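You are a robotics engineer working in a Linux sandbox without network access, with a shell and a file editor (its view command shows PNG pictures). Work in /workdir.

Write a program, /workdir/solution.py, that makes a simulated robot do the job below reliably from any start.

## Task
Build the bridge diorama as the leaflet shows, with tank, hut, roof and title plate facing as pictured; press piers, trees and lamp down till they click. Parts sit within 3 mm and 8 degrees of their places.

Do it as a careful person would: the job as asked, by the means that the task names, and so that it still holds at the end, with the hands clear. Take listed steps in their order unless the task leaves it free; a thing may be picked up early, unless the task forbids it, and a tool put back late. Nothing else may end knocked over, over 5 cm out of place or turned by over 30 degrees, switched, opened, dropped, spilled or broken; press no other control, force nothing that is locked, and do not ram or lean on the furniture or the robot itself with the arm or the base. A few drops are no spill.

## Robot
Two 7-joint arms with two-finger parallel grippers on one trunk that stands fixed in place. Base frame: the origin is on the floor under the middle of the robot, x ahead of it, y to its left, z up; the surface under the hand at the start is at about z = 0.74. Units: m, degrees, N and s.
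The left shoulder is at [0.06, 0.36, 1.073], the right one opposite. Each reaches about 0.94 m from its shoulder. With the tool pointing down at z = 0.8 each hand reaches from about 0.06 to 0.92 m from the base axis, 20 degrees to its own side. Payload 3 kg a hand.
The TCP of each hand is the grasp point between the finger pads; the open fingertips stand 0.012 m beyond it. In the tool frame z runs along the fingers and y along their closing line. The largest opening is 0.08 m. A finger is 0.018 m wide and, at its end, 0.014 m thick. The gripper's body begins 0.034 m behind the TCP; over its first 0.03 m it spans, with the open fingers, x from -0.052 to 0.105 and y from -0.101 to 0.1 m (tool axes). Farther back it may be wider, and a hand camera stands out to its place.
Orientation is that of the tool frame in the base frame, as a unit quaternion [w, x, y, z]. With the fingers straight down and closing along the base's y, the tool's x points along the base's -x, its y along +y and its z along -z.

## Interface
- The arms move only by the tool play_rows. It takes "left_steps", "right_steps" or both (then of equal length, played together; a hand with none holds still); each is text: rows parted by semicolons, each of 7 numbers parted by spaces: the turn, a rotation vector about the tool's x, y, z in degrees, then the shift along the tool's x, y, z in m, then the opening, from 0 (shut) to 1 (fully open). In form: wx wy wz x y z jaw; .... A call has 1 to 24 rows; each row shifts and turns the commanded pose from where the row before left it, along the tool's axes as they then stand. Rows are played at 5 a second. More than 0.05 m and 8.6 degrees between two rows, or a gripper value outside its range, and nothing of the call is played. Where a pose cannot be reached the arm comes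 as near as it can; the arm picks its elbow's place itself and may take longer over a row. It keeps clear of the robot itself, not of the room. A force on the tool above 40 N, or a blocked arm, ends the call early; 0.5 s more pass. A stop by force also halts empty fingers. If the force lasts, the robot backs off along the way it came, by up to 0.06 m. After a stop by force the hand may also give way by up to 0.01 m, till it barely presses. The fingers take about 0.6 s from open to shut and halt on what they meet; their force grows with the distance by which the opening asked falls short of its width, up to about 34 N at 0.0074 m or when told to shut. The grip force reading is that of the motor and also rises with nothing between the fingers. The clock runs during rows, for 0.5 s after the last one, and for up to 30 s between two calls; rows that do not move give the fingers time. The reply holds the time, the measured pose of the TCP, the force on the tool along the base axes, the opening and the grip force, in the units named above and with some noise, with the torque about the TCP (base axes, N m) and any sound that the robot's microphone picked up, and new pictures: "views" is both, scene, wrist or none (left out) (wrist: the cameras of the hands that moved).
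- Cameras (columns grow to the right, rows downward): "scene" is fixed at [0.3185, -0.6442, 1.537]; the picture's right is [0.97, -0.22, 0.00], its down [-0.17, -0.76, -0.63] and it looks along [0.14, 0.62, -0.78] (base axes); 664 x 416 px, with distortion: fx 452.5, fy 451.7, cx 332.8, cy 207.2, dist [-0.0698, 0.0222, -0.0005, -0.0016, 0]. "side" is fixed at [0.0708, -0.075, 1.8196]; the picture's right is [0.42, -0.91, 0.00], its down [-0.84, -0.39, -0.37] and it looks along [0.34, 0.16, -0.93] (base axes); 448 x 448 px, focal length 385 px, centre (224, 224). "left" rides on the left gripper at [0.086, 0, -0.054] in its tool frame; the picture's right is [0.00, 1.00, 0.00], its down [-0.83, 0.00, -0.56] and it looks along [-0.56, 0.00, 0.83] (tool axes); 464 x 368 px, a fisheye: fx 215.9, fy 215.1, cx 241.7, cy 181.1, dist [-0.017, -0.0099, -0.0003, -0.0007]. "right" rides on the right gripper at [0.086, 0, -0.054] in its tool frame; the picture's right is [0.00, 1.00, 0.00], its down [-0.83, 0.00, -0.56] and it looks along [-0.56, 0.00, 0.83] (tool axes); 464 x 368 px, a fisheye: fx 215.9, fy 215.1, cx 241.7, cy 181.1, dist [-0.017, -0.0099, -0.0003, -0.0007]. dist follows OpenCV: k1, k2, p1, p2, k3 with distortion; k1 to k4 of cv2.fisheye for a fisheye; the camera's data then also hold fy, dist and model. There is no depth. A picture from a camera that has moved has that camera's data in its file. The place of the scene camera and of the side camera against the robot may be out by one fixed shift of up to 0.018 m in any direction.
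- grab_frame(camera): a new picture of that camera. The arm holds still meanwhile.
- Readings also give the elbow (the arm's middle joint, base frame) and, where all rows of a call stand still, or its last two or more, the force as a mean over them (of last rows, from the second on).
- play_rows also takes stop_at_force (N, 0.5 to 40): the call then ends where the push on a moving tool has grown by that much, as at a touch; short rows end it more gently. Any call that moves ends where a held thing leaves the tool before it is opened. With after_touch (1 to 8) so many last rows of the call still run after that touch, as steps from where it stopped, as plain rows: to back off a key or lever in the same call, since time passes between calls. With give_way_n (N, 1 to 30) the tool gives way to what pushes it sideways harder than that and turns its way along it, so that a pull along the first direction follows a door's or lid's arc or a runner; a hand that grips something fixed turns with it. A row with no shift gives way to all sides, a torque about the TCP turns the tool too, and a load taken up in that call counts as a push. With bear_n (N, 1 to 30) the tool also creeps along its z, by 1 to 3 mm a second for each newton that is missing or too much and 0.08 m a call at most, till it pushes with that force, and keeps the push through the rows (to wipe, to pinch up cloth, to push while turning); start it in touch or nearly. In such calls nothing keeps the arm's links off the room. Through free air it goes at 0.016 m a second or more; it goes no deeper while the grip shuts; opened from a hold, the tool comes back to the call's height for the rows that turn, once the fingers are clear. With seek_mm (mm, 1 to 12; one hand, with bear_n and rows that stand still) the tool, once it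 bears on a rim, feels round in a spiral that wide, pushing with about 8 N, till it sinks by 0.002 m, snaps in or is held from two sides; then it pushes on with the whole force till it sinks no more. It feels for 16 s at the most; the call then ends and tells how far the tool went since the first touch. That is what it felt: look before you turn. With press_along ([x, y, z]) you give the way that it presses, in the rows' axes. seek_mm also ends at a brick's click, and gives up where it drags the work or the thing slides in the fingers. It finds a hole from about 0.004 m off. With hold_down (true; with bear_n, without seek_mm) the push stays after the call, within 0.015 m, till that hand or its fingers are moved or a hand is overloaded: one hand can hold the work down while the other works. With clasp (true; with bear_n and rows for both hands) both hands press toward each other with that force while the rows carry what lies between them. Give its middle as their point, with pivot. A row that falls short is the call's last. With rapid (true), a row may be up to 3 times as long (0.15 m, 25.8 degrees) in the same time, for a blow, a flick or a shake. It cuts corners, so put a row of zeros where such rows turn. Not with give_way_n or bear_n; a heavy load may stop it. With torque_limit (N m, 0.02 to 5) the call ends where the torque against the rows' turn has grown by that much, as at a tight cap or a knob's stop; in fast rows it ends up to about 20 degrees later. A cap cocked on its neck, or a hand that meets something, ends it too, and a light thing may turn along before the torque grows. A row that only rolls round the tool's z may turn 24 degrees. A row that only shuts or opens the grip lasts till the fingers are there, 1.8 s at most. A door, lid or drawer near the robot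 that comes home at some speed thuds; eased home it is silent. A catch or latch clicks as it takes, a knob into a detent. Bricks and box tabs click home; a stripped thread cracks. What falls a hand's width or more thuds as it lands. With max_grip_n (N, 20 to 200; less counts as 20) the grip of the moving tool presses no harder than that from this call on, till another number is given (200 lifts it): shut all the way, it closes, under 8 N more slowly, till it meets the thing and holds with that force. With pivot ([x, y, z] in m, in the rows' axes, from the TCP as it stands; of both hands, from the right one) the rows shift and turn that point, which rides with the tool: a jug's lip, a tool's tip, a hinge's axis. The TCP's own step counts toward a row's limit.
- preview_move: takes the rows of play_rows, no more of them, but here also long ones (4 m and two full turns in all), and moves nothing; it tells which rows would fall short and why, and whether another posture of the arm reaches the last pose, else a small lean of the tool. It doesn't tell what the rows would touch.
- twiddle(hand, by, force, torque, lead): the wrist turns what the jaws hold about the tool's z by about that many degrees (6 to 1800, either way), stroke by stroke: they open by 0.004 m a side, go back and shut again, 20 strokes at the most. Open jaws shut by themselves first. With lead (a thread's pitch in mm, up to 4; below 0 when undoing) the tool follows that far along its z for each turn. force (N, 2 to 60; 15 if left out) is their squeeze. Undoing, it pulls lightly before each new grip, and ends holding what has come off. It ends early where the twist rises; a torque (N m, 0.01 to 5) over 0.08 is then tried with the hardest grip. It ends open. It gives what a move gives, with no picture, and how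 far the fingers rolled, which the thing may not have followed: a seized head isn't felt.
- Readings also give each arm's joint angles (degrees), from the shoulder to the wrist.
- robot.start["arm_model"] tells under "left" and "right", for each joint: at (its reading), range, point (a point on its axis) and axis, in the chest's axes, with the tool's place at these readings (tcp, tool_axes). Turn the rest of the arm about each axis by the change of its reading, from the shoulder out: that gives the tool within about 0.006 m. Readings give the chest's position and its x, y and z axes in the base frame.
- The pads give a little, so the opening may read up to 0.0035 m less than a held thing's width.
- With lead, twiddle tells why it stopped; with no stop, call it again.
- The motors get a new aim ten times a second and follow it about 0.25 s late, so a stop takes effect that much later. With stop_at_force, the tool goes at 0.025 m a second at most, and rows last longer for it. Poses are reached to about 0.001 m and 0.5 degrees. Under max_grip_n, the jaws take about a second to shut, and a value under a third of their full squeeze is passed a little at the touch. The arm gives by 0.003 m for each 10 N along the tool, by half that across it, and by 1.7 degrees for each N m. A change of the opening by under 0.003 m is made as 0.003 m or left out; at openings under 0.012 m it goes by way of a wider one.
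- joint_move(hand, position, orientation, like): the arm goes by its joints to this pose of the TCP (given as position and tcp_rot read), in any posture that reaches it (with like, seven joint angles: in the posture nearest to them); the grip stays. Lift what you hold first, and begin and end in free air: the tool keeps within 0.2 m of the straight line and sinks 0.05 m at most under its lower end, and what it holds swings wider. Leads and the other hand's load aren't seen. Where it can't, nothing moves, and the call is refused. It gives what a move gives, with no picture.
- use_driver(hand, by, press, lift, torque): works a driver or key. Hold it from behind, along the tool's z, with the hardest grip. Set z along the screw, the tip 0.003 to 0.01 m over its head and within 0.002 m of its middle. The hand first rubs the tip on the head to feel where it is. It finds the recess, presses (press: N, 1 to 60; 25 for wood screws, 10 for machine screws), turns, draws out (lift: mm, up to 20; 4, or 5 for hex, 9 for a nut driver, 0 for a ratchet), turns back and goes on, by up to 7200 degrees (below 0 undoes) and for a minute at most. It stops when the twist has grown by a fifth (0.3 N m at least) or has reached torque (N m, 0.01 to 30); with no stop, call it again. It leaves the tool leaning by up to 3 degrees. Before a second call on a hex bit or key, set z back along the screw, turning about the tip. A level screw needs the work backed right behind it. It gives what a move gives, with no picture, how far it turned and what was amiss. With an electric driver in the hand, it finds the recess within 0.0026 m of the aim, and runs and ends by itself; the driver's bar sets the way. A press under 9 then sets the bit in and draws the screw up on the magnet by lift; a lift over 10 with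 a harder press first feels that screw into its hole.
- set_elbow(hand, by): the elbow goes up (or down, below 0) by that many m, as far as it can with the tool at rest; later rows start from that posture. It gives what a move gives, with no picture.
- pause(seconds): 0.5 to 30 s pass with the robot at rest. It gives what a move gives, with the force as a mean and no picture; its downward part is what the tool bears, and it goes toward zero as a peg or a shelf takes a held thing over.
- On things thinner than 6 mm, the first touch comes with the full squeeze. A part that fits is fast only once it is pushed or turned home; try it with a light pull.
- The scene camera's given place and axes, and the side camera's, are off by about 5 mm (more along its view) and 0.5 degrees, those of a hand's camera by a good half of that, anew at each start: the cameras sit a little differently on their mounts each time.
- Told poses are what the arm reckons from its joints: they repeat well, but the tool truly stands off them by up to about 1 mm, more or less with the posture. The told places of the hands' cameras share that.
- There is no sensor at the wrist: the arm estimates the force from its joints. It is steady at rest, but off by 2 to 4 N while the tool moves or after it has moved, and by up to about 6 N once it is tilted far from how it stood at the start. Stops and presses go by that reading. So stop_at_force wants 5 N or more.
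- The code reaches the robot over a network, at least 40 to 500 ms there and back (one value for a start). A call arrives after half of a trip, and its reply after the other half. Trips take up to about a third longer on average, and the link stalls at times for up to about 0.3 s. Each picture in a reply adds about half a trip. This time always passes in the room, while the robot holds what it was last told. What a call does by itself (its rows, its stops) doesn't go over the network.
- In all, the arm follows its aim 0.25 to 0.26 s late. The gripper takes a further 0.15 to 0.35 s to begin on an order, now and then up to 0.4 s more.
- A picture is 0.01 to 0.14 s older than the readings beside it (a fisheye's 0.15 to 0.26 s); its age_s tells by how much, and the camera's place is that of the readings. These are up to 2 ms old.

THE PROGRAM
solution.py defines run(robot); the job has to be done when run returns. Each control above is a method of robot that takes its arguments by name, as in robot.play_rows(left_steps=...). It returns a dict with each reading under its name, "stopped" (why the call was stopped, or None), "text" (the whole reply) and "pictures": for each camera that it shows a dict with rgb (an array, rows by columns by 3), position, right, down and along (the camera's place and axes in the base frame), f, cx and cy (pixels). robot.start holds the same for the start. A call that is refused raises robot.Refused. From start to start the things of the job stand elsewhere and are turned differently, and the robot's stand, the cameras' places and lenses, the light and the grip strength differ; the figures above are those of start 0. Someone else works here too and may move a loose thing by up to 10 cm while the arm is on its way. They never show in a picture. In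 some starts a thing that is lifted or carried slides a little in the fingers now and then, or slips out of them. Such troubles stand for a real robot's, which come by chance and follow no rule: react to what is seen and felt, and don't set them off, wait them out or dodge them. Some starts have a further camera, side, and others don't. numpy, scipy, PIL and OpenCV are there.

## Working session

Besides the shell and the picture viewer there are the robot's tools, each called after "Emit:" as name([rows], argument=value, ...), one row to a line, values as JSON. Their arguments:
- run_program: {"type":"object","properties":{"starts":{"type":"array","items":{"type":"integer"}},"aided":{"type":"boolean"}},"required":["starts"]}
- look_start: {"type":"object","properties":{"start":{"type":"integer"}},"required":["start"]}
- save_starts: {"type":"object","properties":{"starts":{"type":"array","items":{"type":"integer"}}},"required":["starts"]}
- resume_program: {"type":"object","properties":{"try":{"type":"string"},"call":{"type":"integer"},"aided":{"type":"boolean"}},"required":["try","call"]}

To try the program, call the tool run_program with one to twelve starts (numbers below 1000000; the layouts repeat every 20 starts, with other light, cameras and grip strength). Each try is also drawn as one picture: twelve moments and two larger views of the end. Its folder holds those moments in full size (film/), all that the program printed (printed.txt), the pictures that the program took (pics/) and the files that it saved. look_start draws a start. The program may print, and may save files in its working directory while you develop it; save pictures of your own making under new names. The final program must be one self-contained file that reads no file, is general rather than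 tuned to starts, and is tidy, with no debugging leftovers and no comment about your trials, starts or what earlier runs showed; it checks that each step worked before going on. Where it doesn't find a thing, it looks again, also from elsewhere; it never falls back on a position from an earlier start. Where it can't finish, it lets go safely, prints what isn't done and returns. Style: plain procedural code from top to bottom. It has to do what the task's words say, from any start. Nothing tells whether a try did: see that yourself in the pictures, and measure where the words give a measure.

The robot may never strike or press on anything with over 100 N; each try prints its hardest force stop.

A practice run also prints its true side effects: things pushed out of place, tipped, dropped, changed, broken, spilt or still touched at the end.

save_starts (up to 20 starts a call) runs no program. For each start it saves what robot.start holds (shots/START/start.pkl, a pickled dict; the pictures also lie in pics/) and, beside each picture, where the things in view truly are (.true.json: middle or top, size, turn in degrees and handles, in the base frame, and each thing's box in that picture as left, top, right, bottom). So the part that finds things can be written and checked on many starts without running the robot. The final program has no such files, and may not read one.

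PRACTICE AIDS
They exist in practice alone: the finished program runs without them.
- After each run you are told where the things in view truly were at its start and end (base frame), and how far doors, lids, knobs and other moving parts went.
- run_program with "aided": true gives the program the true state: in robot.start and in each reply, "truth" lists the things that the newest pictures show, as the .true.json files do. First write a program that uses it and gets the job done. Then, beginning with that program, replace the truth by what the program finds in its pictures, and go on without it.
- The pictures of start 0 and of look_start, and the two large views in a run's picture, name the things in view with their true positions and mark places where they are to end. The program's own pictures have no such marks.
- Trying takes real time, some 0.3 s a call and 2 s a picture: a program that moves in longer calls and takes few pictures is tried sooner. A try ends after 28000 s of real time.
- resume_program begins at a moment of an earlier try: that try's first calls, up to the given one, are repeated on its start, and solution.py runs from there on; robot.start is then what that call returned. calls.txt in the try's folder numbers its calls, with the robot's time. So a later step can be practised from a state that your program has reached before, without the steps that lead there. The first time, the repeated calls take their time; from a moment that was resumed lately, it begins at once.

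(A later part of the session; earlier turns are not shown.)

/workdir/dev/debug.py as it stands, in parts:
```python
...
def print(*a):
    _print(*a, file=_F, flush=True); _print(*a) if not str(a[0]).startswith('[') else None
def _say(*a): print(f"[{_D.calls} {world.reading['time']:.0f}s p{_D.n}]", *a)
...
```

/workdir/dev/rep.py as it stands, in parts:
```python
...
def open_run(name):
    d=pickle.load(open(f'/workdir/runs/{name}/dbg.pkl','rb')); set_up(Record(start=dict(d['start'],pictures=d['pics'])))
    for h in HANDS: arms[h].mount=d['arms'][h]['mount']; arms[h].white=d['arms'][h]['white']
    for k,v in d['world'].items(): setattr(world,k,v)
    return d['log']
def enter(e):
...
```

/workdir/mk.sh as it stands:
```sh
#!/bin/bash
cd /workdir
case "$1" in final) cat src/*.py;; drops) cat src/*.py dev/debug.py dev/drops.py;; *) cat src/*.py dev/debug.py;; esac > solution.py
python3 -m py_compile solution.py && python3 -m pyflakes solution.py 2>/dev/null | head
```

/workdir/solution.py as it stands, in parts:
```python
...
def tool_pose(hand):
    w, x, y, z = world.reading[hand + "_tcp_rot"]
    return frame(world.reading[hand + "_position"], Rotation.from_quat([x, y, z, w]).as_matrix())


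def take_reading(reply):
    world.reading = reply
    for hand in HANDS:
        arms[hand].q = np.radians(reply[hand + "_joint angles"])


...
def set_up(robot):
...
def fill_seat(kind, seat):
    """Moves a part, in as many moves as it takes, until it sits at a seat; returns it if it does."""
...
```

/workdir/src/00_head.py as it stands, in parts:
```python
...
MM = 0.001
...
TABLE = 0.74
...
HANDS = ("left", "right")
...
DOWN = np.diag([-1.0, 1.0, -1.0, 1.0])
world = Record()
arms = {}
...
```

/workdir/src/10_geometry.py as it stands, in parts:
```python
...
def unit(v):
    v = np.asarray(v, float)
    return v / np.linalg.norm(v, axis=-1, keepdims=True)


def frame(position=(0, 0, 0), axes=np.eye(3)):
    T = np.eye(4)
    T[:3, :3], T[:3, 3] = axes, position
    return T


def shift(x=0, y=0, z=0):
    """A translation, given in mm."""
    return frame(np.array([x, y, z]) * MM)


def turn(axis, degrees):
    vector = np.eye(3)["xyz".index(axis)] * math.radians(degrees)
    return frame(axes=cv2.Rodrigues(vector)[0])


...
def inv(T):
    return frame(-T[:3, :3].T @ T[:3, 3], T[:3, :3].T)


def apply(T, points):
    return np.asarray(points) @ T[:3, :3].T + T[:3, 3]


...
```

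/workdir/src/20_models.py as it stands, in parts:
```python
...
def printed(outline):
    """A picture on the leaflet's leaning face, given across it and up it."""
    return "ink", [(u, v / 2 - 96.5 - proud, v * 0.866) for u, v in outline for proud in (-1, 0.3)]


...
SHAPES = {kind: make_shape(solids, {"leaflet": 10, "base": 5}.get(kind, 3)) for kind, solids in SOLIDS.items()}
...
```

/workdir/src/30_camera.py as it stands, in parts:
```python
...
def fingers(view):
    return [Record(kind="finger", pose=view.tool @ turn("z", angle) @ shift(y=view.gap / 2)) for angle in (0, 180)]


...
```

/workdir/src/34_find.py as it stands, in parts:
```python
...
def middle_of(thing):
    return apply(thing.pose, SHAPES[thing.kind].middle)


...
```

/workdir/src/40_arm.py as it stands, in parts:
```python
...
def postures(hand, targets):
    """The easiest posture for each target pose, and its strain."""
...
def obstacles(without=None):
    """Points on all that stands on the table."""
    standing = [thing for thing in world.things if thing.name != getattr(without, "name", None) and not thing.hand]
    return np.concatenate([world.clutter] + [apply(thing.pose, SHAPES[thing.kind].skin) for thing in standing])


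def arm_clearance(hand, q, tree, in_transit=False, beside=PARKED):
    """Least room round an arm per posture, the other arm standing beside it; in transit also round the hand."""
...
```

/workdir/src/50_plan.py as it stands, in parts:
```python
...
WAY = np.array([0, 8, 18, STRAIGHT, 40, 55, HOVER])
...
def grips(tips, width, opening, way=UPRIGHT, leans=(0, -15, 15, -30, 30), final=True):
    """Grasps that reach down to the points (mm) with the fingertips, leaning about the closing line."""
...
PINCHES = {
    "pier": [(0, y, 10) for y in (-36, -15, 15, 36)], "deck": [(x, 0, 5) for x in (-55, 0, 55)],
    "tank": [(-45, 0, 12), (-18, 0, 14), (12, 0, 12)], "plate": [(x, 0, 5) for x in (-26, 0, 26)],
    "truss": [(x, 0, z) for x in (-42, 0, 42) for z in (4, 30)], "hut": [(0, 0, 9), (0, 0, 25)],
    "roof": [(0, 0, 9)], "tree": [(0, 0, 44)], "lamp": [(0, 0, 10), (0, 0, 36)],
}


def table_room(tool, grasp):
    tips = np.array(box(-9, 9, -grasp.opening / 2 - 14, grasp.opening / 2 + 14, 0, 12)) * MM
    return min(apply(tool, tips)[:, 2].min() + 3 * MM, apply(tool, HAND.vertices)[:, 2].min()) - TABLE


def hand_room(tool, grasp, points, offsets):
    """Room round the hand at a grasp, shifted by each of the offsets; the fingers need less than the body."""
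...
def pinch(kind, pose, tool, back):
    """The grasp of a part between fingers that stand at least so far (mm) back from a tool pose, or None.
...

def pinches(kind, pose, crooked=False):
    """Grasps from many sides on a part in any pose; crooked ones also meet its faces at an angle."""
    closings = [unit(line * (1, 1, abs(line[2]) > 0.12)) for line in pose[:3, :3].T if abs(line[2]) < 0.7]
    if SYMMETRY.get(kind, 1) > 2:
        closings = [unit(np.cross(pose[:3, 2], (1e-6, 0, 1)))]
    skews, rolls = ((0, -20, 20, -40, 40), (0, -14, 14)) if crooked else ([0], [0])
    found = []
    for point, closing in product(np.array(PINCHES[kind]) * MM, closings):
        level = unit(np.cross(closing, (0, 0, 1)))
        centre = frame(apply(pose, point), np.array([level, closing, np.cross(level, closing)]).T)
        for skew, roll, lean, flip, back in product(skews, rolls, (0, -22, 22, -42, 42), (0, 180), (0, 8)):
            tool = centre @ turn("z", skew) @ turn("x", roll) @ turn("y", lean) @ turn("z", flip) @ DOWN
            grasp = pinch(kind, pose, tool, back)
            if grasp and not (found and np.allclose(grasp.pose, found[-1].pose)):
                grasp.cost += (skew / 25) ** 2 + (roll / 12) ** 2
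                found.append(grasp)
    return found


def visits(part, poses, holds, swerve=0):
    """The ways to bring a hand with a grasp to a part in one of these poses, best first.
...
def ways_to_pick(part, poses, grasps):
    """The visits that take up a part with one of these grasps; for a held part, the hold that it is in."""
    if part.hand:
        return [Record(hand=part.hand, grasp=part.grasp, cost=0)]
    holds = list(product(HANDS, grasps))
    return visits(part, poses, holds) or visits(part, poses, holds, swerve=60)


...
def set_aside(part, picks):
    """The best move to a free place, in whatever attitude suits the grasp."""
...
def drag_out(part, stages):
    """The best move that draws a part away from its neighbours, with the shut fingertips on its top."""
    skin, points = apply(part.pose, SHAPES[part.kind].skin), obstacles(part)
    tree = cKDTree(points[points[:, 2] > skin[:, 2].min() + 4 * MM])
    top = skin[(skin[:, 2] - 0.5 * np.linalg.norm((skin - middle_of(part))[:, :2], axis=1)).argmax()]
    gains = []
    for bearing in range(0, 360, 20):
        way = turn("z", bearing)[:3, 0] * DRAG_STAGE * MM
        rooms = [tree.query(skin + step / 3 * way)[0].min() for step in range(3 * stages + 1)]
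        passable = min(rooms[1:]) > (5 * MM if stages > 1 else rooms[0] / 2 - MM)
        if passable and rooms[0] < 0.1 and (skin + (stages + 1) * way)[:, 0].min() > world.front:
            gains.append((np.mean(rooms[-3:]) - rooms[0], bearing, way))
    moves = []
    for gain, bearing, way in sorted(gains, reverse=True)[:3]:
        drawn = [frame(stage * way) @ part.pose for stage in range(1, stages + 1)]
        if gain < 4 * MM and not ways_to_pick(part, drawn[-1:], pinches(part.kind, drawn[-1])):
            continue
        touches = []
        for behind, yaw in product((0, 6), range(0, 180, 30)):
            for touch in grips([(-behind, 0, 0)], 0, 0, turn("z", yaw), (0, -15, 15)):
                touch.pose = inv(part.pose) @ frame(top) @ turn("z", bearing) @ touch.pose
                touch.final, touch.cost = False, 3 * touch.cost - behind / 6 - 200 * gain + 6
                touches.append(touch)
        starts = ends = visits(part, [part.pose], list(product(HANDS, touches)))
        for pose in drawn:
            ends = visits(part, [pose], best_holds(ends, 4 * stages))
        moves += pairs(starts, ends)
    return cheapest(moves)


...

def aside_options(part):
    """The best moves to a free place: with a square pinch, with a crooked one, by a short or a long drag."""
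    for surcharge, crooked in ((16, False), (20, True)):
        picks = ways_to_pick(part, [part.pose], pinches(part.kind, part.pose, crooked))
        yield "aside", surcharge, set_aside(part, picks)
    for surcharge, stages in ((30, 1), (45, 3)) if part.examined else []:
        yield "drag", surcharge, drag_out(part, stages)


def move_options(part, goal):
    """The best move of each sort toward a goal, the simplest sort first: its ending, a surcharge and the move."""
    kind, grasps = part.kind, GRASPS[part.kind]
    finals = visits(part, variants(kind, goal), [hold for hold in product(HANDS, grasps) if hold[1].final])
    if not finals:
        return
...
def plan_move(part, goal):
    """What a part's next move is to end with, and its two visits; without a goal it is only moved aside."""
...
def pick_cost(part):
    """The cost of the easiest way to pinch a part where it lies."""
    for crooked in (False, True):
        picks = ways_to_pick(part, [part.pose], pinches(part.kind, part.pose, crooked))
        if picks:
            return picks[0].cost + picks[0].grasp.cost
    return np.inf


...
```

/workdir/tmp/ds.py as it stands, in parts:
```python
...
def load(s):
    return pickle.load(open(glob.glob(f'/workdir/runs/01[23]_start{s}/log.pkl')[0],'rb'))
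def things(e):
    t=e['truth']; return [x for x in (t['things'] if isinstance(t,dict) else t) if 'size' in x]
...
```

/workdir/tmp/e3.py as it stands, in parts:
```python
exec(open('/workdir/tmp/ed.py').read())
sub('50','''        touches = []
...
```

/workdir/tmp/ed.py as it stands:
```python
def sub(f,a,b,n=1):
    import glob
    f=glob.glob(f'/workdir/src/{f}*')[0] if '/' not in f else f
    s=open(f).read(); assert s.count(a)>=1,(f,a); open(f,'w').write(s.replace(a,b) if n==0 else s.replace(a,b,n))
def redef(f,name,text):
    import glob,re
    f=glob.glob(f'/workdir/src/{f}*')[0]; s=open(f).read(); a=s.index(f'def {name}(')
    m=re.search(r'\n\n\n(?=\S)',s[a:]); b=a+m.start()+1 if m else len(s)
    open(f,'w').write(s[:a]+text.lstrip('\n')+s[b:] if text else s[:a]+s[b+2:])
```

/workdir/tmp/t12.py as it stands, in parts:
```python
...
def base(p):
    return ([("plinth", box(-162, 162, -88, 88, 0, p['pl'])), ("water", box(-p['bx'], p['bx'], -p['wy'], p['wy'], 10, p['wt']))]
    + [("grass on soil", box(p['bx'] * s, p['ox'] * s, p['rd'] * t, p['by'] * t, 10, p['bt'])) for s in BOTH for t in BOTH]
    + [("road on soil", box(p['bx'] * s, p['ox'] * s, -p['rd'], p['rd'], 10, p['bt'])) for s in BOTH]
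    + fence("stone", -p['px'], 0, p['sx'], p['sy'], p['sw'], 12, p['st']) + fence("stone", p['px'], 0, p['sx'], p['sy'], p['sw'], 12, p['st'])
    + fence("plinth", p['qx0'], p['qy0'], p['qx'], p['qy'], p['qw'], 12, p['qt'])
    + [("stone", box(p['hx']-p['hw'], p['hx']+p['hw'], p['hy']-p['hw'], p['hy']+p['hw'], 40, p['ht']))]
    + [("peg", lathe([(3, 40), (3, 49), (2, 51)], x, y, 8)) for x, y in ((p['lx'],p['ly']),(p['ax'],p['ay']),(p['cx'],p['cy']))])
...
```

```bash
cd /workdir; export OMP_NUM_THREADS=1 OPENBLAS_NUM_THREADS=1; cp -r src src_bak9; cat > tmp/t100.py <<'E'
exec(open('/workdir/dev/rep.py').read())
log=open_run('028_start65'); v=enter(log[54])
hut=next(t for t in world.things if t.kind=='hut'); print(middle_of(hut),[ (t.kind,t.seat is not None) for t in world.things], world.back)
for h in HANDS: arms[h].parked=False
pose=hut.pose; found=[]
for point,closing in product([(0,0,17),(0,0,25),(0,0,29)],pose[:3,:2].T):
    level=unit(np.cross(closing,(0,0,1))); centre=frame(apply(pose,np.array(point)*MM),np.array([level,closing,np.cross(level,closing)]).T)
    for skew,roll,lean,flip in product(range(-40,41,10),range(-28,29,7),(0,-22,22,-42,42,-55,55,-65,65),(0,180)):
        tool=centre@turn('z',skew)@turn('x',roll)@turn('y',lean)@turn('z',flip)@DOWN
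        if tool[0,2]<0.15: continue
        g=pinch('hut',pose,tool,0)
        if g: g.tag=(point[2],int(abs(closing[0])>.7),skew,roll,lean,flip); found.append(g)
print(len(found))
vs=visits(hut,[pose],[('right',g) for g in found]); vs2=visits(hut,[pose],[('right',g) for g in found],swerve=60)
for name,V in (('plain',vs),('swerve',vs2)):
    print(name,len(V))
    ang=lambda t:math.degrees(math.acos(math.cos(math.radians(t[2]))*math.cos(math.radians(t[3]))))
    for x in sorted(V,key=lambda x:ang(x.grasp.tag))[:22]: print(x.grasp.tag,round(ang(x.grasp.tag)),'w',round(x.grasp.width),'cost',round(x.cost,1),'back',round(x.grasp.cost*10))
E
time python3 tmp/t100.py
```

```text
[ 0.91 -0.13  0.76] [('base', False), ('leaflet', False), ('deck', True), ('tank', True), ('roof', False), ('truss', True), ('truss', True), ('plate', True), ('tree', False), ('tree', False), ('pier', True), ('pier', True), ('hut', False), ('lamp', False)] 1.075
1015
plain 3
(29, 1, -40, -14, -42, 0) 42 w 56 cost 2.5 back 8
(29, 1, -40, -14, -42, 180) 42 w 56 cost 3.9 back 0
(25, 1, -40, -14, -42, 180) 42 w 57 cost 3.7 back 4
swerve 0
real	0m4.241s
user	0m3.915s
sys	0m0.174s
```

```bash
cd /workdir; export OMP_NUM_THREADS=1 OPENBLAS_NUM_THREADS=1; cat > tmp/t101.py <<'E'
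exec(open('/workdir/dev/rep.py').read())
log=open_run('028_start65'); v=enter(log[54])
hut=next(t for t in world.things if t.kind=='hut'); pose=hut.pose
points=obstacles(hut); tree=cKDTree(points); leaf=apply(world.leaflet.pose,SHAPES['leaflet'].skin)
near=world.clutter[np.linalg.norm(world.clutter[:,:2]-(.914,-.135),axis=1)<.2]; print(len(near),near.min(0),near.max(0))
closing=pose[:3,1]; print(closing)
level=unit(np.cross(closing,(0,0,1))); centre=frame(apply(pose,np.array((0,0,25))*MM),np.array([level,closing,np.cross(level,closing)]).T)
for skew,roll,lean,flip in product((-40,-30,-20,0),(-14,-21,-28),(-22,-42,-55),(0,180)):
    tool=centre@turn('z',skew)@turn('x',roll)@turn('y',lean)@turn('z',flip)@DOWN
    g=pinch('hut',pose,tool,0); ok=bool(g)
    if g: tool=pose@g.pose
    else: g=Record(width=50,opening=62)
    q,c=postures('right',[tool]); 
    offs=np.r_[-np.outer(WAY,tool[:3,2]),np.outer(WAY,(0,0,1))]*MM
    if np.isfinite(c[0]): print(skew,roll,lean,flip,'pinch',ok,'cost %.1f'%c[0],'arm %.0f'%(arm_clearance('right',q,tree)[0]/MM),'hand/leaf %.1f'%(hand_room(tool,g,leaf,offs)/MM),'hand/all %.1f'%(hand_room(tool,g,points,offs)/MM),'table %.1f'%(table_room(tool,g)/MM),'elbow %.0f'%np.degrees(q[0,3]))
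E
time python3 tmp/t101.py
```

```text
660 [ 0.97 -0.32  0.74] [ 1.1  -0.13  0.88]
[-1.   -0.07  0.  ]
-40 -14 -42 0 pinch False cost 1.5 arm 12 hand/leaf 16.6 hand/all 0.5 table -4.9 elbow 38
-40 -14 -42 180 pinch True cost 1.1 arm 16 hand/leaf 4.4 hand/all 2.3 table 4.2 elbow 42
-40 -14 -55 0 pinch False cost 1.9 arm -8 hand/leaf 15.8 hand/all -1.2 table -26.1 elbow 40
-40 -14 -55 180 pinch True cost 1.2 arm 2 hand/leaf 18.5 hand/all 0.2 table 4.2 elbow 46
-40 -21 -42 0 pinch False cost 1.0 arm -1 hand/leaf 16.6 hand/all 4.8 table -5.5 elbow 43
-40 -21 -42 180 pinch False cost 1.2 arm 2 hand/leaf 0.4 hand/all 0.4 table -2.1 elbow 41
-40 -21 -55 0 pinch False cost 1.9 arm -11 hand/leaf 16.1 hand/all 1.9 table -26.0 elbow 41
-40 -21 -55 180 pinch False cost 1.9 arm -10 hand/leaf 15.2 hand/all 1.9 table -9.3 elbow 41
-40 -28 -42 0 pinch False cost 0.9 arm -15 hand/leaf 15.3 hand/all 9.4 table -12.4 elbow 45
-40 -28 -42 180 pinch False cost 1.0 arm -12 hand/leaf -2.6 hand/all -2.6 table -12.4 elbow 43
-40 -28 -55 0 pinch False cost 2.2 arm -26 hand/leaf 16.6 hand/all -2.4 table -25.0 elbow 44
-40 -28 -55 180 pinch False cost 2.1 arm -11 hand/leaf 13.0 hand/all -2.4 table -20.7 elbow 41
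-30 -21 -42 0 pinch False cost 1.7 arm 8 hand/leaf 18.5 hand/all -0.6 table -5.5 elbow 38
-30 -21 -42 180 pinch False cost 1.7 arm 8 hand/leaf 6.1 hand/all -0.6 table -2.1 elbow 38
-30 -21 -55 0 pinch False cost 2.6 arm -7 hand/leaf 18.5 hand/all -4.9 table -26.0 elbow 35
-30 -21 -55 180 pinch False cost 2.6 arm -5 hand/leaf 18.5 hand/all -4.9 table -9.3 elbow 35
-30 -28 -22 0 pinch False cost 1.8 arm 36 hand/leaf 8.6 hand/all 8.6 table -5.9 elbow 35
-30 -28 -42 0 pinch False cost 1.2 arm -7 hand/leaf 18.5 hand/all 2.0 table -12.4 elbow 43
-30 -28 -42 180 pinch False cost 1.2 arm -6 hand/leaf 5.1 hand/all 2.0 table -12.4 elbow 42
-30 -28 -55 0 pinch False cost 2.2 arm -6 hand/leaf 18.5 hand/all -6.4 table -25.0 elbow 39
-30 -28 -55 180 pinch False cost 2.2 arm -6 hand/leaf 18.5 hand/all -6.4 table -20.7 elbow 38
-20 -28 -42 0 pinch False cost 2.1 arm 5 hand/leaf 18.5 hand/all 1.0 table -12.4 elbow 36
-20 -28 -42 180 pinch False cost 2.1 arm 5 hand/leaf 12.8 hand/all 1.0 table -12.4 elbow 36
real	0m2.185s
user	0m2.088s
sys	0m0.075s
```

```bash
cd /workdir; export OMP_NUM_THREADS=1 OPENBLAS_NUM_THREADS=1; cat > tmp/t102.py <<'E'
exec(open('/workdir/dev/rep.py').read())
log=open_run('028_start65'); v=enter(log[54])
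hut=next(t for t in world.things if t.kind=='hut'); pose0=hut.pose
print([(t.kind,(middle_of(t)[:2]*1000).round()) for t in world.things if t.seat is None])
for yaw in (0,-20,20):
  print('yaw',yaw,'rows dx, cols dy',list(range(0,-101,-20)))
  for dx in range(0,-121,-20):
    row=[]
    for dy in range(0,-101,-20):
        pose=shift(dx,dy)@pose0@turn('z',yaw)
        p=ways_to_pick(hut,[pose],pinches('hut',pose))
        row.append('%4.1f'%(p[0].cost+p[0].grasp.cost) if p else '   -')
    print(dx,*row)
# touches on the rim
for tip in ((16,0),(0,0),(0,16),(-16,0),(16,16),(16,-16)):
    top=middle_of(hut)*(1,1,0)+(tip[0]*MM,tip[1]*MM,TABLE+.034); T=[]
    for yaw in range(0,180,15):
        for lean in (-55,-42,-30,30,42,55):
            for t in grips([(0,0,0)],0,0,turn('z',yaw),(lean,)):
                t.pose=inv(pose0)@frame(top)@t.pose; t.tag=(yaw,lean); t.cost=0; T.append(t)
    print(tip,[(x.grasp.tag,round(x.cost,1)) for x in visits(hut,[pose0],[('right',t) for t in T])])
E
time python3 tmp/t102.py
```

```text
[('base', array([609., 101.])), ('leaflet', array([913., 142.])), ('roof', array([ 664., -116.])), ('tree', array([ 490., -361.])), ('tree', array([ 675., -207.])), ('hut', array([ 914., -134.])), ('lamp', array([ 788., -187.]))]
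yaw 0 rows dx, cols dy [0, -20, -40, -60, -80, -100]
0    -    -    -  1.7  1.8  1.7
-20    -    -  2.8  0.3  0.2  0.2
-40    -    -  1.3  0.2  0.2  0.1
-60    -    -  0.4  0.1  0.1  0.1
-80  1.0  0.6  0.2  0.2  0.2  0.2
-100  0.2  1.5  1.2  1.4  1.1  0.3
-120  0.2  1.2  1.1  0.6  1.2  0.3
yaw -20 rows dx, cols dy [0, -20, -40, -60, -80, -100]
0    -    -    -  1.8  1.7  1.8
-20    -    -    -  0.8  0.4  0.3
-40  1.7  1.5    -  0.2  0.2  0.2
-60  0.5  0.4  0.3  0.2  0.2  0.2
-80  0.2  0.2  0.2  0.4  0.2  0.2
-100  0.2  0.3  1.1  1.3  0.4  1.2
-120  0.2  0.5  1.1  1.2  1.4  0.1
yaw 20 rows dx, cols dy [0, -20, -40, -60, -80, -100]
0    -  3.2  1.5  2.0  1.5  1.4
-20    -    -  0.7  0.3  0.2  0.2
-40    -  2.6  0.2  0.2  0.2  0.2
-60  8.2  0.9  0.1  0.1  0.1  0.1
-80  7.2  0.3  0.1  0.1  0.2  0.2
-100  0.2  0.1  0.3  0.8  1.1  0.2
-120  0.1  0.5  0.9  0.3  1.0  0.7
(16, 0) []
(0, 0) []
(0, 16) [((45, -55), np.float64(3.5))]
(-16, 0) [((45, -42), np.float64(1.1)), ((45, -30), np.float64(1.1)), ((45, -42), np.float64(1.5)), ((45, -55), np.float64(2.0)), ((60, -42), np.float64(2.1)), ((60, -42), np.float64(2.3)), ((60, -55), np.float64(2.4))]
(16, 16) []
(16, -16) []
real	0m47.768s
user	0m46.881s
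sys	0m0.274s
```

```bash
cd /workdir; cmp solution.py tmp/final_v3.py && echo same; diff -r src src_bak9 && echo srcsame; cat tmp/ed.py; tail -25 runs/045_start137/solution.py; grep -n "p5[45]\]" runs/028_start65/log.txt | cut -c1-160; sed -n 296,306p runs/028_start65/calls.txt; cat src/10_geometry.py | sed -n 1,124p
```

```text
same
srcsame
def sub(f,a,b,n=1):
    import glob
    f=glob.glob(f'/workdir/src/{f}*')[0] if '/' not in f else f
    s=open(f).read(); assert s.count(a)>=1,(f,a); open(f,'w').write(s.replace(a,b) if n==0 else s.replace(a,b,n))
def redef(f,name,text):
    import glob,re
    f=glob.glob(f'/workdir/src/{f}*')[0]; s=open(f).read(); a=s.index(f'def {name}(')
    m=re.search(r'\n\n\n(?=\S)',s[a:]); b=a+m.start()+1 if m else len(s)
    open(f,'w').write(s[:a]+text.lstrip('\n')+s[b:] if text else s[:a]+s[b+2:])
_wrap('examine', lambda r, t, p, at: _say(f'  examined {p.kind} {r} cpu {t:.0f} at {at[:2] / MM}', _err(p)))
_wrap('hand_over', lambda r, t, p, v: _say(f'  handed over, gap {gap(p.hand):.1f}'))
_wrap('set_jaws', lambda r, t, h, mm: _say(f'    shut {h} gap {gap(h):.1f}') if mm == 0 else None)
_run = run
def run(robot):
    try: _run(_Spy(robot))
    except Exception: print(_tb.format_exc())
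    _say('END cpu', round(_tm.process_time()))
    _pk.dump(dict(log=_D.log, start={k: v for k, v in robot.start.items() if k != 'pictures'}, pics=robot.start['pictures'],
                  arms={h: dict(mount=arms[h].mount, white=getattr(arms[h], 'white', None)) for h in HANDS},
                  world={k: getattr(world, k, None) for k in ('front', 'back', 'left', 'right', 'clutter')}, final=[vars(t) for t in world.things]), open('dbg.pkl', 'wb'))
_wrap('calibrate_on_base', lambda r, t, v: _say(f'  calibrated {r}', _err(world.base)))
_wrap('look_for', lambda r, t, k, v: _say(f'  look_for {k}', _err(r) if r else None))
_recover = recover
def recover(t):
    if not isinstance(t, Trouble): print('EXC ' + _tb.format_exc())
    _recover(t)
_wrap('gets_boxed_in', lambda r, t, p: _say(f'  BOXED {p.kind}') if r else None)
def gets_boxed_in(part, _f=gets_boxed_in): return part.kind != 'tree' and _f(part)
_set_up = set_up
def set_up(robot):
    d = _pk.load(open('/workdir/runs/044_start137/dbg.pkl', 'rb'))
    _set_up(Record(start=dict(d['start'], pictures=d['pics']))); world.robot = robot; take_reading(robot.start)
    for h in HANDS: arms[h].aim = tool_pose(h)
    arms['right'].parked = True
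98:[294 519s p54]   load gap 75.2 slid [0.3 0.1 0.7] est-true [-0.   0.7 -0.2] yaw -0.3 tilt 0.0/0
99:[294 519s p54]     base est-true [-0.4  0.4  0.5] yaw -0.1 tilt 0.0/0
100:[296 523s p54]     TAP plate height 0.7 F [0.2 0.2 0.3] TRUE off base-axes [-0.   0.   0.9] tap-axes [0.0 0.0] yaw 0.0 tilt 0
101:[300 527s p55]     base est-true [-0.4  0.1  0.5] yaw 0.0 tilt 0.0/0
102:[300 527s p55]   facing True est-true [-0.1  0.5  0.2] yaw -2.2 tilt 0.0/0
103:[300 527s p55]   SEATED plate True TRUE on base [ -0. -72.] foot 14.0 mid 23.0 yaw 0.0 tilt 0
104:[300 527s p55] PLAN hut cpu 4.0: aside r 3.0 w56.660110162974476 tilt44 at [ 913.6 -134.3] gcost 4.9 > r 0.1 w56.660110162974476 tilt44 at [ 440.7 -140. ]
296 523.3 s play_rows
297 524.6 s play_rows
298 526.2 s play_rows
299 527.1 s play_rows
300 527.4 s grab_frame
301 534.5 s joint_move
302 536.4 s joint_move
303 537.5 s play_rows
304 538.5 s play_rows
305 538.7 s grab_frame
306 541.4 s play_rows

# ---------------------------------------------------------------- geometry

def unit(v):
    v = np.asarray(v, float)
    return v / np.linalg.norm(v, axis=-1, keepdims=True)


def frame(position=(0, 0, 0), axes=np.eye(3)):
    T = np.eye(4)
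    T[:3, :3], T[:3, 3] = axes, position
    return T


def shift(x=0, y=0, z=0):
    """A translation, given in mm."""
    return frame(np.array([x, y, z]) * MM)


def turn(axis, degrees):
    vector = np.eye(3)["xyz".index(axis)] * math.radians(degrees)
    return frame(axes=cv2.Rodrigues(vector)[0])


def twist(v):
    """The small motion with shift v[:3] and rotation vector v[3:]."""
    return frame(v[:3], cv2.Rodrigues(np.array(v[3:6], float))[0])


def inv(T):
    return frame(-T[:3, :3].T @ T[:3, 3], T[:3, :3].T)


def apply(T, points):
    return np.asarray(points) @ T[:3, :3].T + T[:3, 3]


def rotvec(T):
    skew = (T[..., (2, 0, 1), (1, 2, 0)] - T[..., (1, 2, 0), (2, 0, 1)]) / 2 + 1e-12
    sine = np.linalg.norm(skew, axis=-1, keepdims=True) + 1e-30
    return skew / sine * np.arctan2(sine, (T[..., (0, 1, 2), (0, 1, 2)].sum(-1, keepdims=True) - 1) / 2)


def apart(A, B):
    """Distance in mm and angle in degrees between two poses."""
    D = inv(A) @ B
    return np.linalg.norm(D[:3, 3]) / MM, math.degrees(np.linalg.norm(rotvec(D)))


def on_table(x, y, yaw=0):
    return frame((x, y, TABLE)) @ turn("z", yaw)


def box(x0, x1, y0, y1, z0, z1):
    return [(x, y, z) for x in (x0, x1) for y in (y0, y1) for z in (z0, z1)]


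def prism(axis, start, end, outline):
    """A convex outline drawn out along one axis."""
    return [np.insert(corner, "xyz".index(axis), at) for at in (start, end)
            for corner in np.array(outline, float)]


def lathe(outline, x=0, y=0, sides=16):
    """A convex outline of (radius, height) turned about an upright axis."""
    return [(x + r * math.cos(a), y + r * math.sin(a), z) for r, z in outline
            for a in np.arange(sides) * 2 * math.pi / sides]


def make_shape(solids, spacing=4):
    """Planes, edges and surface points of a union of convex (material, corners in mm)."""
    planes, first, edges, corners, skin = [], [], [], [], []
    for _, points in solids:
        points = np.array(points, float) * MM
        hull = ConvexHull(points)
        alike = np.abs(hull.equations[:, None] - hull.equations).max(2) < 1e-5
        kept, face = np.unique(alike.argmax(1), return_inverse=True)
        face, known = face + len(planes), sum(map(len, corners))
        for i, triangle in enumerate(hull.simplices):
            edges += [(*(np.delete(triangle, j) + known), face[i], face[other])
                      for j, other in enumerate(hull.neighbors[i]) if face[i] < face[other]]
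            a, b, c = points[triangle]
            n = int(np.ptp(points[triangle], axis=0).max() / (spacing * MM)) + 2
            s, t = np.tril_indices(n + 1)
            skin.append(a + np.outer(s - t, b - a) / n + np.outer(t, c - a) / n)
        first.append(len(planes))
        planes += list(hull.equations[kept])
        corners.append(points)
    skin = np.concatenate(skin)
    skin = skin[np.unique(np.round(skin / (0.7 * spacing * MM)), axis=0, return_index=True)[1]]
    planes, vertices = np.array(planes), np.concatenate(corners)
    owner = np.repeat(np.arange(len(first)), np.diff(first + [len(planes)]))
    materials = [solids[i][0].split()[0 if up > 0.9 else -1] for i, up in zip(owner, planes[:, 2])]
    return Record(normals=planes[:, :3], offsets=planes[:, 3], first=np.array(first), owner=owner,
                  edges=np.array(edges), vertices=vertices, solids=corners, skin=skin,
                  materials=np.array([MATERIALS.index(name) for name in materials]),
                  middle=(vertices.min(0) + vertices.max(0)) / 2,
                  radius=np.linalg.norm(np.ptp(vertices, axis=0)) / 2)


def stable_attitudes(shape):
    """The attitudes in which a shape lies still on a table."""
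    planes = np.unique(ConvexHull(shape.vertices).equations.round(5), axis=0)
    depths = -(planes[:, :3] @ shape.skin.mean(0) + planes[:, 3])
    steady = (depths / np.maximum(planes[:, :3] @ planes[:, :3].T, 1e-6)).min(1) > depths - 1e-6
    return [frame(axes=Rotation.align_vectors((0, 0, -1), normal)[0].as_matrix()) for normal in planes[steady, :3]]


def outside(shape, points):
    """How far each point lies outside each solid of a shape, at least."""
    return np.maximum.reduceat(points @ shape.normals.T + shape.offsets, shape.first, axis=1)


def cast(shape, origin, directions):
    """Range and face of the first hit of each ray on a shape; FAR and -1 for a miss."""
    slope = directions @ shape.normals.T
    slope[np.abs(slope) < 1e-9] = 1e-9
    crossing = -(shape.normals @ origin + shape.offsets) / slope
    entries = np.where(slope < 0, crossing, -FAR)
    enter = np.maximum.reduceat(entries, shape.first, axis=1)
    leave = np.minimum.reduceat(np.where(slope > 0, crossing, FAR), shape.first, axis=1)
    enter = np.where((enter < leave) & (enter > 0), enter, FAR)
    face = np.where(shape.owner == enter.argmin(1)[:, None], entries, -FAR).argmax(1)
    return enter.min(1), np.where(enter.min(1) < FAR, face, -1)
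```

```bash
cd /workdir; export OMP_NUM_THREADS=1 OPENBLAS_NUM_THREADS=1; cat > tmp/e1.py <<'E'
exec(open('/workdir/tmp/ed.py').read())
sub('50','''    "roof": [(0, 0, 9)], "tree": [(0, 0, 44)], "lamp": [(0, 0, 10), (0, 0, 36)],
}
''','''    "roof": [(0, 0, 9)], "tree": [(0, 0, 44)], "lamp": [(0, 0, 10), (0, 0, 36)],
}
# How crooked (degrees) a pinch may be; a square part that is taken by two corners may shoot out of the fingers.
MOST_SKEW = 40
SAFE_SKEW = {**dict.fromkeys(PINCHES, MOST_SKEW), "hut": 20, "roof": 20}
''')
sub('50','''def pinches(kind, pose, crooked=False):
    """Grasps from many sides on a part in any pose; crooked ones also meet its faces at an angle."""''','''def pinches(kind, pose, most_skew=0):
    """Grasps from many sides on a part in any pose; with a skew they also meet its faces at an angle."""''')
sub('50','''    skews, rolls = ((0, -20, 20, -40, 40), (0, -14, 14)) if crooked else ([0], [0])
''','''    skews, rolls = sorted(range(-most_skew, most_skew + 1, 20), key=abs), (0, -14, 14) if most_skew else [0]
''')
sub('50','''    top = skin[(skin[:, 2] - 0.5 * np.linalg.norm((skin - middle_of(part))[:, :2], axis=1)).argmax()]
''','''    spread = (skin - middle_of(part))[:, :2]
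    merit = skin[:, 2] - 0.5 * np.linalg.norm(spread, axis=1)
    tops = skin[np.unique((merit[:, None] + 0.1 * np.c_[spread, -spread]).argmax(0))]
    tops = tops if part.kind == "hut" else skin[[merit.argmax()]]
''')
sub('50','''        for behind, yaw in product((0, 6), range(0, 180, 30)):
            for touch in grips([(-behind, 0, 0)], 0, 0, turn("z", yaw), (0, -15, 15)):
                touch.pose = inv(part.pose) @ frame(top) @ turn("z", bearing) @ touch.pose
                touch.final, touch.cost = False, 3 * touch.cost - behind / 6 - 200 * gain + 6
''','''        for top, behind, yaw in product(tops, (0, 6), range(0, 180, 30)):
            lead = (top - middle_of(part)) @ unit(way) / MM - behind
            for touch in grips([(-behind, 0, 0)], 0, 0, turn("z", yaw), (0, -15, 15, -42, 42)):
                touch.pose = inv(part.pose) @ frame(top) @ turn("z", bearing) @ touch.pose
                touch.final, touch.cost = False, 3 * touch.cost + lead / 6 - 200 * gain + 6
''')
redef('50','aside_options','''
def aside_options(part):
    """The best moves to a free place: with a square pinch or a crooked one, by a drag, at last by two corners."""
    def pinched(most_skew):
        return set_aside(part, ways_to_pick(part, [part.pose], pinches(part.kind, part.pose, most_skew)))

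    yield "aside", 16, pinched(0)
    yield "aside", 20, pinched(SAFE_SKEW[part.kind])
    if part.examined:
        yield "drag", 30, drag_out(part, 1)
        yield "drag", 45, drag_out(part, 3)
    if part.examined and SAFE_SKEW[part.kind] < MOST_SKEW:
        yield "aside", 60, pinched(MOST_SKEW)
''')
sub('50','''    for crooked in (False, True):
        picks = ways_to_pick(part, [part.pose], pinches(part.kind, part.pose, crooked))
''','''    for most_skew in (0, SAFE_SKEW[part.kind]):
        picks = ways_to_pick(part, [part.pose], pinches(part.kind, part.pose, most_skew))
''')
E
python3 tmp/e1.py; cat > tmp/t103.py <<'E'
exec(open('/workdir/dev/rep.py').read())
for run,n in (('028_start65',54),('022_start45',55),('032_start85',227)):
  log=open_run(run); v=enter(log[n])
  for t in world.things: t.hand=None
  for h in HANDS: arms[h].load=None
  hut=next(t for t in world.things if t.kind=='hut'); goal=world.base.pose@shift(120,57,42)
  print(run,plan_move(hut,goal)[0]); hut.examined=True
  for i in range(4):
    t0=time.process_time(); e,a,b=plan_move(hut,goal); tool=a.pose@a.grasp.pose
    print(e,middle_of(hut)[:2]*1000,'->',b.pose[:2,3]*1000,'cost %.1f %.1f %.1f'%(a.cost,b.cost,a.grasp.cost),'tip',(apply(tool,(0,0,.012))-middle_of(hut))/MM,'z',tool[:3,2],'y',tool[:3,1],'w',round(a.grasp.width),round(time.process_time()-t0,1),flush=True)
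    if e!='drag': break
    hut.pose=b.pose
E
python3 tmp/t103.py
```

```text
028_start65 None
drag [ 913.65 -134.28] -> [ 882.96 -159.99] cost 1.4 0.9 10.1 tip [-4.27  8.   23.02] z [ 0.51  0.43 -0.74] y [-0.64  0.77  0.  ] w 0 10.2
aside [ 883.01 -159.99] -> [ 470.75 -155.  ] cost 1.8 0.1 0.6 tip [ 4.06  1.82 -3.13] z [ 0.34  0.15 -0.93] y [-0.4   0.91 -0.  ] w 46 3.5
022_start45 None
drag [ 913.91 -134.66] -> [ 883.22 -160.37] cost 1.6 0.9 10.5 tip [-4.27  8.   23.02] z [ 0.51  0.43 -0.74] y [-0.64  0.77  0.  ] w 0 9.2
aside [ 883.27 -160.37] -> [ 470.75 -155.  ] cost 1.0 0.1 1.4 tip [  1.59   0.72 -12.43] z [ 0.34  0.15 -0.93] y [-0.4   0.91  0.  ] w 46 3.5
032_start85 None
drag [ 913.64 -134.99] -> [ 882.95 -160.7 ] cost 1.2 0.5 11.3 tip [-8.86  4.09 23.02] z [ 0.51  0.43 -0.74] y [-0.64  0.77  0.  ] w 0 9.4
aside [ 883.  -160.7] -> [ 545.7  -200.05] cost 0.6 0.2 2.2 tip [ 2.56  3.31 -1.56] z [ 0.32  0.3  -0.9 ] y [-0.93  0.27 -0.24] w 51 3.8
```

```bash
cd /workdir; cat > dev/res65.py <<'E'
def _run(robot):
    d = _pk.load(open('/workdir/runs/028_start65/dbg.pkl', 'rb'))
    set_up(Record(start=dict(d['start'], pictures=d['pics']))); world.robot = robot; take_reading(robot.start)
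    for h in HANDS:
        arms[h].aim = tool_pose(h); arms[h].mount = d['arms'][h]['mount']; arms[h].white = d['arms'][h]['white']
        arms[h].jaw = min(1, world.reading[h + '_finger_gap'] / .08)
    for k, v in d['world'].items(): setattr(world, k, v)
    world.right = d['world'].get('right') or -0.8
    world.things = [Record(**{'tumbled': False, **t}) for t in d['log'][54]['things']]
    world.base, world.leaflet = world.things[:2]
    arms['left'].parked = True
    _say('filled', bool(fill_seat('hut', shift(120, 57, 42))))
E
./mk.sh; cat dev/res65.py >> solution.py; sed -n 93,97p runs/028_start65/log.txt | cut -c1-200
```

```text
[281 495s p52]   spot plate True cpu 0.7 est-true [-1.   0.   0.4] yaw 0.1 tilt 0.0/0
[284 502s p52]     shut right gap 75.2
[285 503s p52]   pick True gap 75.2
[291 514s p53]   load gap 75.2 slid [0.3 0.3 0.3] est-true [ 0.1 -0.  -0.7] yaw 0.3 tilt 0.3/0
[291 514s p53]     base est-true [-0.7  0.1  0.5] yaw 0.0 tilt 0.0/0
```

Emit:
resume_program(try="028_start65", call=300, aided=true)

```text
start 65: the program ran to its end; ended at 724 s after 89 calls; force stops 0; side effects: none; picture: runs/049_start65/film.png
truly, at the start (base frame, m): diorama base middle [0.609, 0.101, 0.765], turned -90.0 degrees; bridge truss middle [0.68, 0.36, 0.757], turned -110.0 degrees; bridge truss middle [0.732, 0.421, 0.757], turned -89.0 degrees; bridge deck middle [0.551, 0.422, 0.745], turned -102.0 degrees; guard hut middle [0.914, -0.135, 0.757], turned 94.0 degrees; hut roof middle [0.664, -0.116, 0.751], turned 110.0 degrees; title plate middle [0.457, -0.072, 0.749], turned 120.0 degrees; forest green model middle [0.501, -0.226, 0.757], turned -167.0 degrees; bridge pier middle [0.541, 0.303, 0.75], turned -92.0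 degrees; model tree middle [0.49, -0.362, 0.753], turned 48.0 degrees; bridge pier middle [0.446, 0.443, 0.75], turned 129.0 degrees; model tree middle [0.675, -0.208, 0.753], turned -31.0 degrees; model street lamp middle [0.789, -0.188, 0.748], turned 127.0 degrees; diorama leaflet middle [0.912, 0.144, 0.873], turned -105.0 degrees
truly, at the end (base frame, m): diorama base middle [0.609, 0.101, 0.765], turned -90.0 degrees; bridge truss middle [0.645, 0.1, 0.791], turned 90.0 degrees; bridge truss middle [0.573, 0.101, 0.791], turned -90.0 degrees; bridge deck middle [0.609, 0.101, 0.78], turned -90.0 degrees; guard hut middle [0.666, -0.019, 0.799], turned -90.0 degrees; hut roof middle [0.664, -0.116, 0.751], turned 110.0 degrees; title plate middle [0.537, 0.101, 0.763], turned -90.0 degrees; forest green model middle [0.608, 0.093, 0.798], turned -90.0 degrees; bridge pier middle [0.609, 0.141, 0.767], turned -90.0 degrees; model tree middle [0.49, -0.362, 0.753], turned 48.0 degrees; bridge pier middle [0.609, 0.061, 0.767], turned 90.0 degrees; model tree middle [0.675, -0.208, 0.753], turned -31.0 degrees; model street lamp middle [0.787, -0.19, 0.748], turned -152.0 degrees; diorama leaflet middle [0.912, 0.144, 0.873], turned -105.0 degrees; blue retail carton middle [1.006, -0.303, 0.815], turned -92.0 degrees; blue retail carton middle [1.006, -0.3, 0.765], turned -88.0 degrees
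truly, parts that move: green gift box lid flap turns from 90 (shut) to 0 (open) degrees: 0 at the start, 0 to 0 on the way, 0 at the end
Setback: no hand can bring the hut to its place.
```

```bash
cd /workdir; cp tmp/final_v3.py solution.py; r=$(ls -d runs/* | tail -1); echo $r; sed -E 's/([0-9]\.[0-9])[0-9]+/\1/g' $r/log.txt | cut -c1-200
```

```text
runs/049_start65
[0 527s p0] PLAN hut cpu 3.3: None
Setback: no hand can bring the hut to its place.
[8 542s p2]   facing False est-true [-0.3  0.1 -0. ]  tilt 180.0/0
[8 542s p2]   examined hut True cpu 10 at [ 913.6 -134.3] est-true [-0.3  0.1 -0. ]  tilt 180.0/0
[8 542s p2] PLAN hut cpu 9.3: drag r 1.2 w0 tilt42 at [ 913.7 -134.9] gcost 10.3 sag 0 > r 0.8 w0 tilt42 at [ 883.  -160.6]
[11 567s p2]     shut right gap 0.0
[26 591s p5]   facing False est-true [ 0.1 -0.1 -0. ] yaw 0.6 tilt 0.0/0
[26 591s p5]   examined hut True cpu 12 at [ 883.1 -160.6] est-true [ 0.1 -0.1 -0. ] yaw 0.6 tilt 0.0/0
[26 591s p5] PLAN hut cpu 6.9: aside r 2.4 w49.2 tilt44 at [ 897.1 -150.2] gcost 2.8 sag 0 > r 0.1 w49.2 tilt44 at [ 470.7 -155. ]
[34 623s p6]   spot hut True cpu 0.3 est-true [-0.1 -0.  -0. ] yaw 0.5 tilt 0.0/0
[37 629s p6]     shut right gap 36.0
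[38 631s p6]   pick True gap 36.0
[44 641s p7]   load gap 36.0 slid [-1.   0.3 -1.4] est-true [ 5.6  1.2 -4.2] yaw -20.3 tilt 0.4/14
[61 664s p11]   facing True est-true [ 0.2  0.7 -0. ] yaw 0.5 tilt 0.0/0
[61 664s p11]   examined hut True cpu 15 at [ 470.7 -155. ] est-true [ 0.2  0.7 -0. ] yaw 0.5 tilt 0.0/0
[61 664s p11] PLAN hut cpu 0.7: insert r 0.1 w36 tilt0 at [ 465.3 -155.3] gcost 0.0 sag 0 > r 0.2 w36 tilt0 at [665.4 -18.7]
[67 690s p12]   spot hut True cpu 0.3 est-true [0.2 0.5 0. ] yaw 0.2 tilt 0.0/0
[70 695s p12]     shut right gap 36.0
[71 697s p12]   pick True gap 36.0
[74 701s p13]   load gap 36.0 slid [0.2 0.1 0.7] est-true [-0.4  0.7  0.5] yaw -0.3 tilt 0.1/0
[74 701s p13]     base est-true [-0.6  0.3  0.5] yaw 0.0 tilt 0.0/0
[77 706s p14]   load gap 36.0 slid [0.3 0.2 0.7] est-true [-0.3  0.4  0.7] yaw 0.3 tilt 0.1/0
[77 706s p14]     base est-true [-0.4  0.3  0.5] yaw -0.0 tilt 0.0/0
[79 711s p14]     TAP hut height 0.2 F [1.  0.6 1.9] TRUE off base-axes [0.  0.1 0. ] tap-axes [0.0 0.0] yaw 0.0 tilt 0
[83 715s p15]     base est-true [-0.4  0.1  0.5] yaw 0.0 tilt 0.0/0
[89 723s p17]     base est-true [-0.5  0.3  0.5] yaw 0.0 tilt 0.0/0
[89 723s p17]   facing True est-true [-0.2  0.5  0. ] yaw -0.1 tilt 0.0/0
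[89 723s p17]   SITS hut True est-true [-0.5  0.3  0. ] yaw 0.0 tilt 0.0/0 TRUE on base [120.  57.] foot 42.0 mid 59.0 yaw 0.0 tilt 0
[89 723s p17]   SEATED hut True TRUE on base [120.  57.] foot 42.0 mid 59.0 yaw 0.0 tilt 0
[89 723s p17] filled True
[89 723s p17] END cpu 75
```

```bash
cd /workdir; export OMP_NUM_THREADS=1 OPENBLAS_NUM_THREADS=1; python3 - <<'E'
exec(open('/workdir/tmp/ed.py').read())
sub('50','''    tops = tops if part.kind == "hut" else skin[[merit.argmax()]]
''','')
import glob,re,collections
R=collections.defaultdict(list)
for r in sorted(glob.glob('runs/*')):
    n,s=r.split('/')[1].split('_start'); n=int(n); s=int(s)
    if s<100 or n in (39,40,41,44,45,47,48): continue
    L=[l.strip().replace('Setback: ','').replace('the ','').replace(' out of fingers','') for l in open(r+'/printed.txt') if 'built' not in l]
    t=open(r+'/calls.txt').read().strip().split('\n')[-1].split()[1]
    L=[f'{k}x{c}' if c>1 else k for k,c in collections.Counter(L).items()]
    R[s%20].append(f'{s}({float(t):.0f}s) '+' '.join(L))
for k in sorted(R): print(k,' | '.join(R[k])[:520])
E
```

```text
0 100(811s)  | 120(1118s) pier has slipped. fingers did not close on tank. roof has slipped.x2 | 140(976s) pier has slipped.
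1 101(1234s) plate has slipped. hut has slipped.x2 | 121(884s)  | 141(1004s) fingers did not close on plate.
2 102(856s)  | 122(1140s) pier has slipped.x2 roof has slipped. | 142(1022s) 
3 103(844s)  | 123(850s)  | 143(1021s) 
4 104(905s)  | 124(820s) fingers met something beside deck. | 144(893s) 
5 105(968s) hut has slipped. | 125(1039s) pier has slipped. | 145(1438s) pier has slipped. deck does not go into its place. fingers did not close on hut. no hand can bring hut to its place.x9 Not done: hut, roof, lamp, tree, tree
6 106(872s)  | 126(846s)  | 146(1184s) 
7 107(1005s) pier has slipped. tree has slipped. | 127(978s) pier has slipped. pier does not sit right. | 147(1253s) 
8 108(742s)  | 128(892s)  | 148(913s) tree has slipped.
9 109(866s)  | 129(1212s) plate has slipped. | 149(867s) 
10 110(933s) tank has slipped. hut has slipped. | 130(1062s) 
11 111(1006s) pier is not where it was. pier has slipped. truss has slipped. | 131(1047s) 
12 112(872s)  | 132(1045s) truss has slipped.
13 113(1447s) tank has slipped. tree has slipped. a tree is not to be seen.x3 right arm was stopped on its way.x6 Not done: tree | 113(1331s) time: 1330.7 left_position: [0.4981, 0.4956, 1.2404] left_tcp_rot: [0.137, 0.461, 0.866, 0.139] left_contact_force: [1.3, 0.1, -1.3] left_moment: [0.04, 0.09, -0.08] left_finger_gap: 0.0441 left_grasp_force: 0.1 left_joint angles: [-15.9, -31.6, -1.0, 131.9, -0.8, 57.2, -72.7] left_elbow: [-0.0322, 0.335, 1.3851] right_position: [0.6581, -0.7223, 0.9764] right_tcp_rot: [-0.078, 
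14 114(868s) fingers did not close on pier. | 134(957s) 
15 115(820s)  | 135(987s) 
16 116(598s) base has been moved. no hand can bring tank to its place. no hand can move tree aside.x8 Not done: tank, truss, truss, plate, hut, roof, lamp, tree, tree | 116(455s) time: 455.2 left_position: [0.4984, 0.4944, 1.2401] left_tcp_rot: [0.034, 0.875, 0.444, 0.191] left_contact_force: [-0.2, 1.3, 0.5] left_moment: [-0.23, -0.1, 0.01] left_finger_gap: 0.0683 left_grasp_force: 0.1 left_joint angles: [-14.7, -31.4, -1.9, 131.7, -1.4, 57.3, -142.2] left_elbow: [-0.0321, 0.3391, 1.386] right_position: [0.242, 0.008
17 117(1399s) pier has slipped. truss has slipped.x2 | 137(1272s) no hand can bring tree to its place.x10 Not done: tree, tree
18 118(851s)  | 138(864s) pier has slipped. tank has slipped.
19 119(1001s) pier has slipped.x3 | 139(955s) roof has slipped.
```

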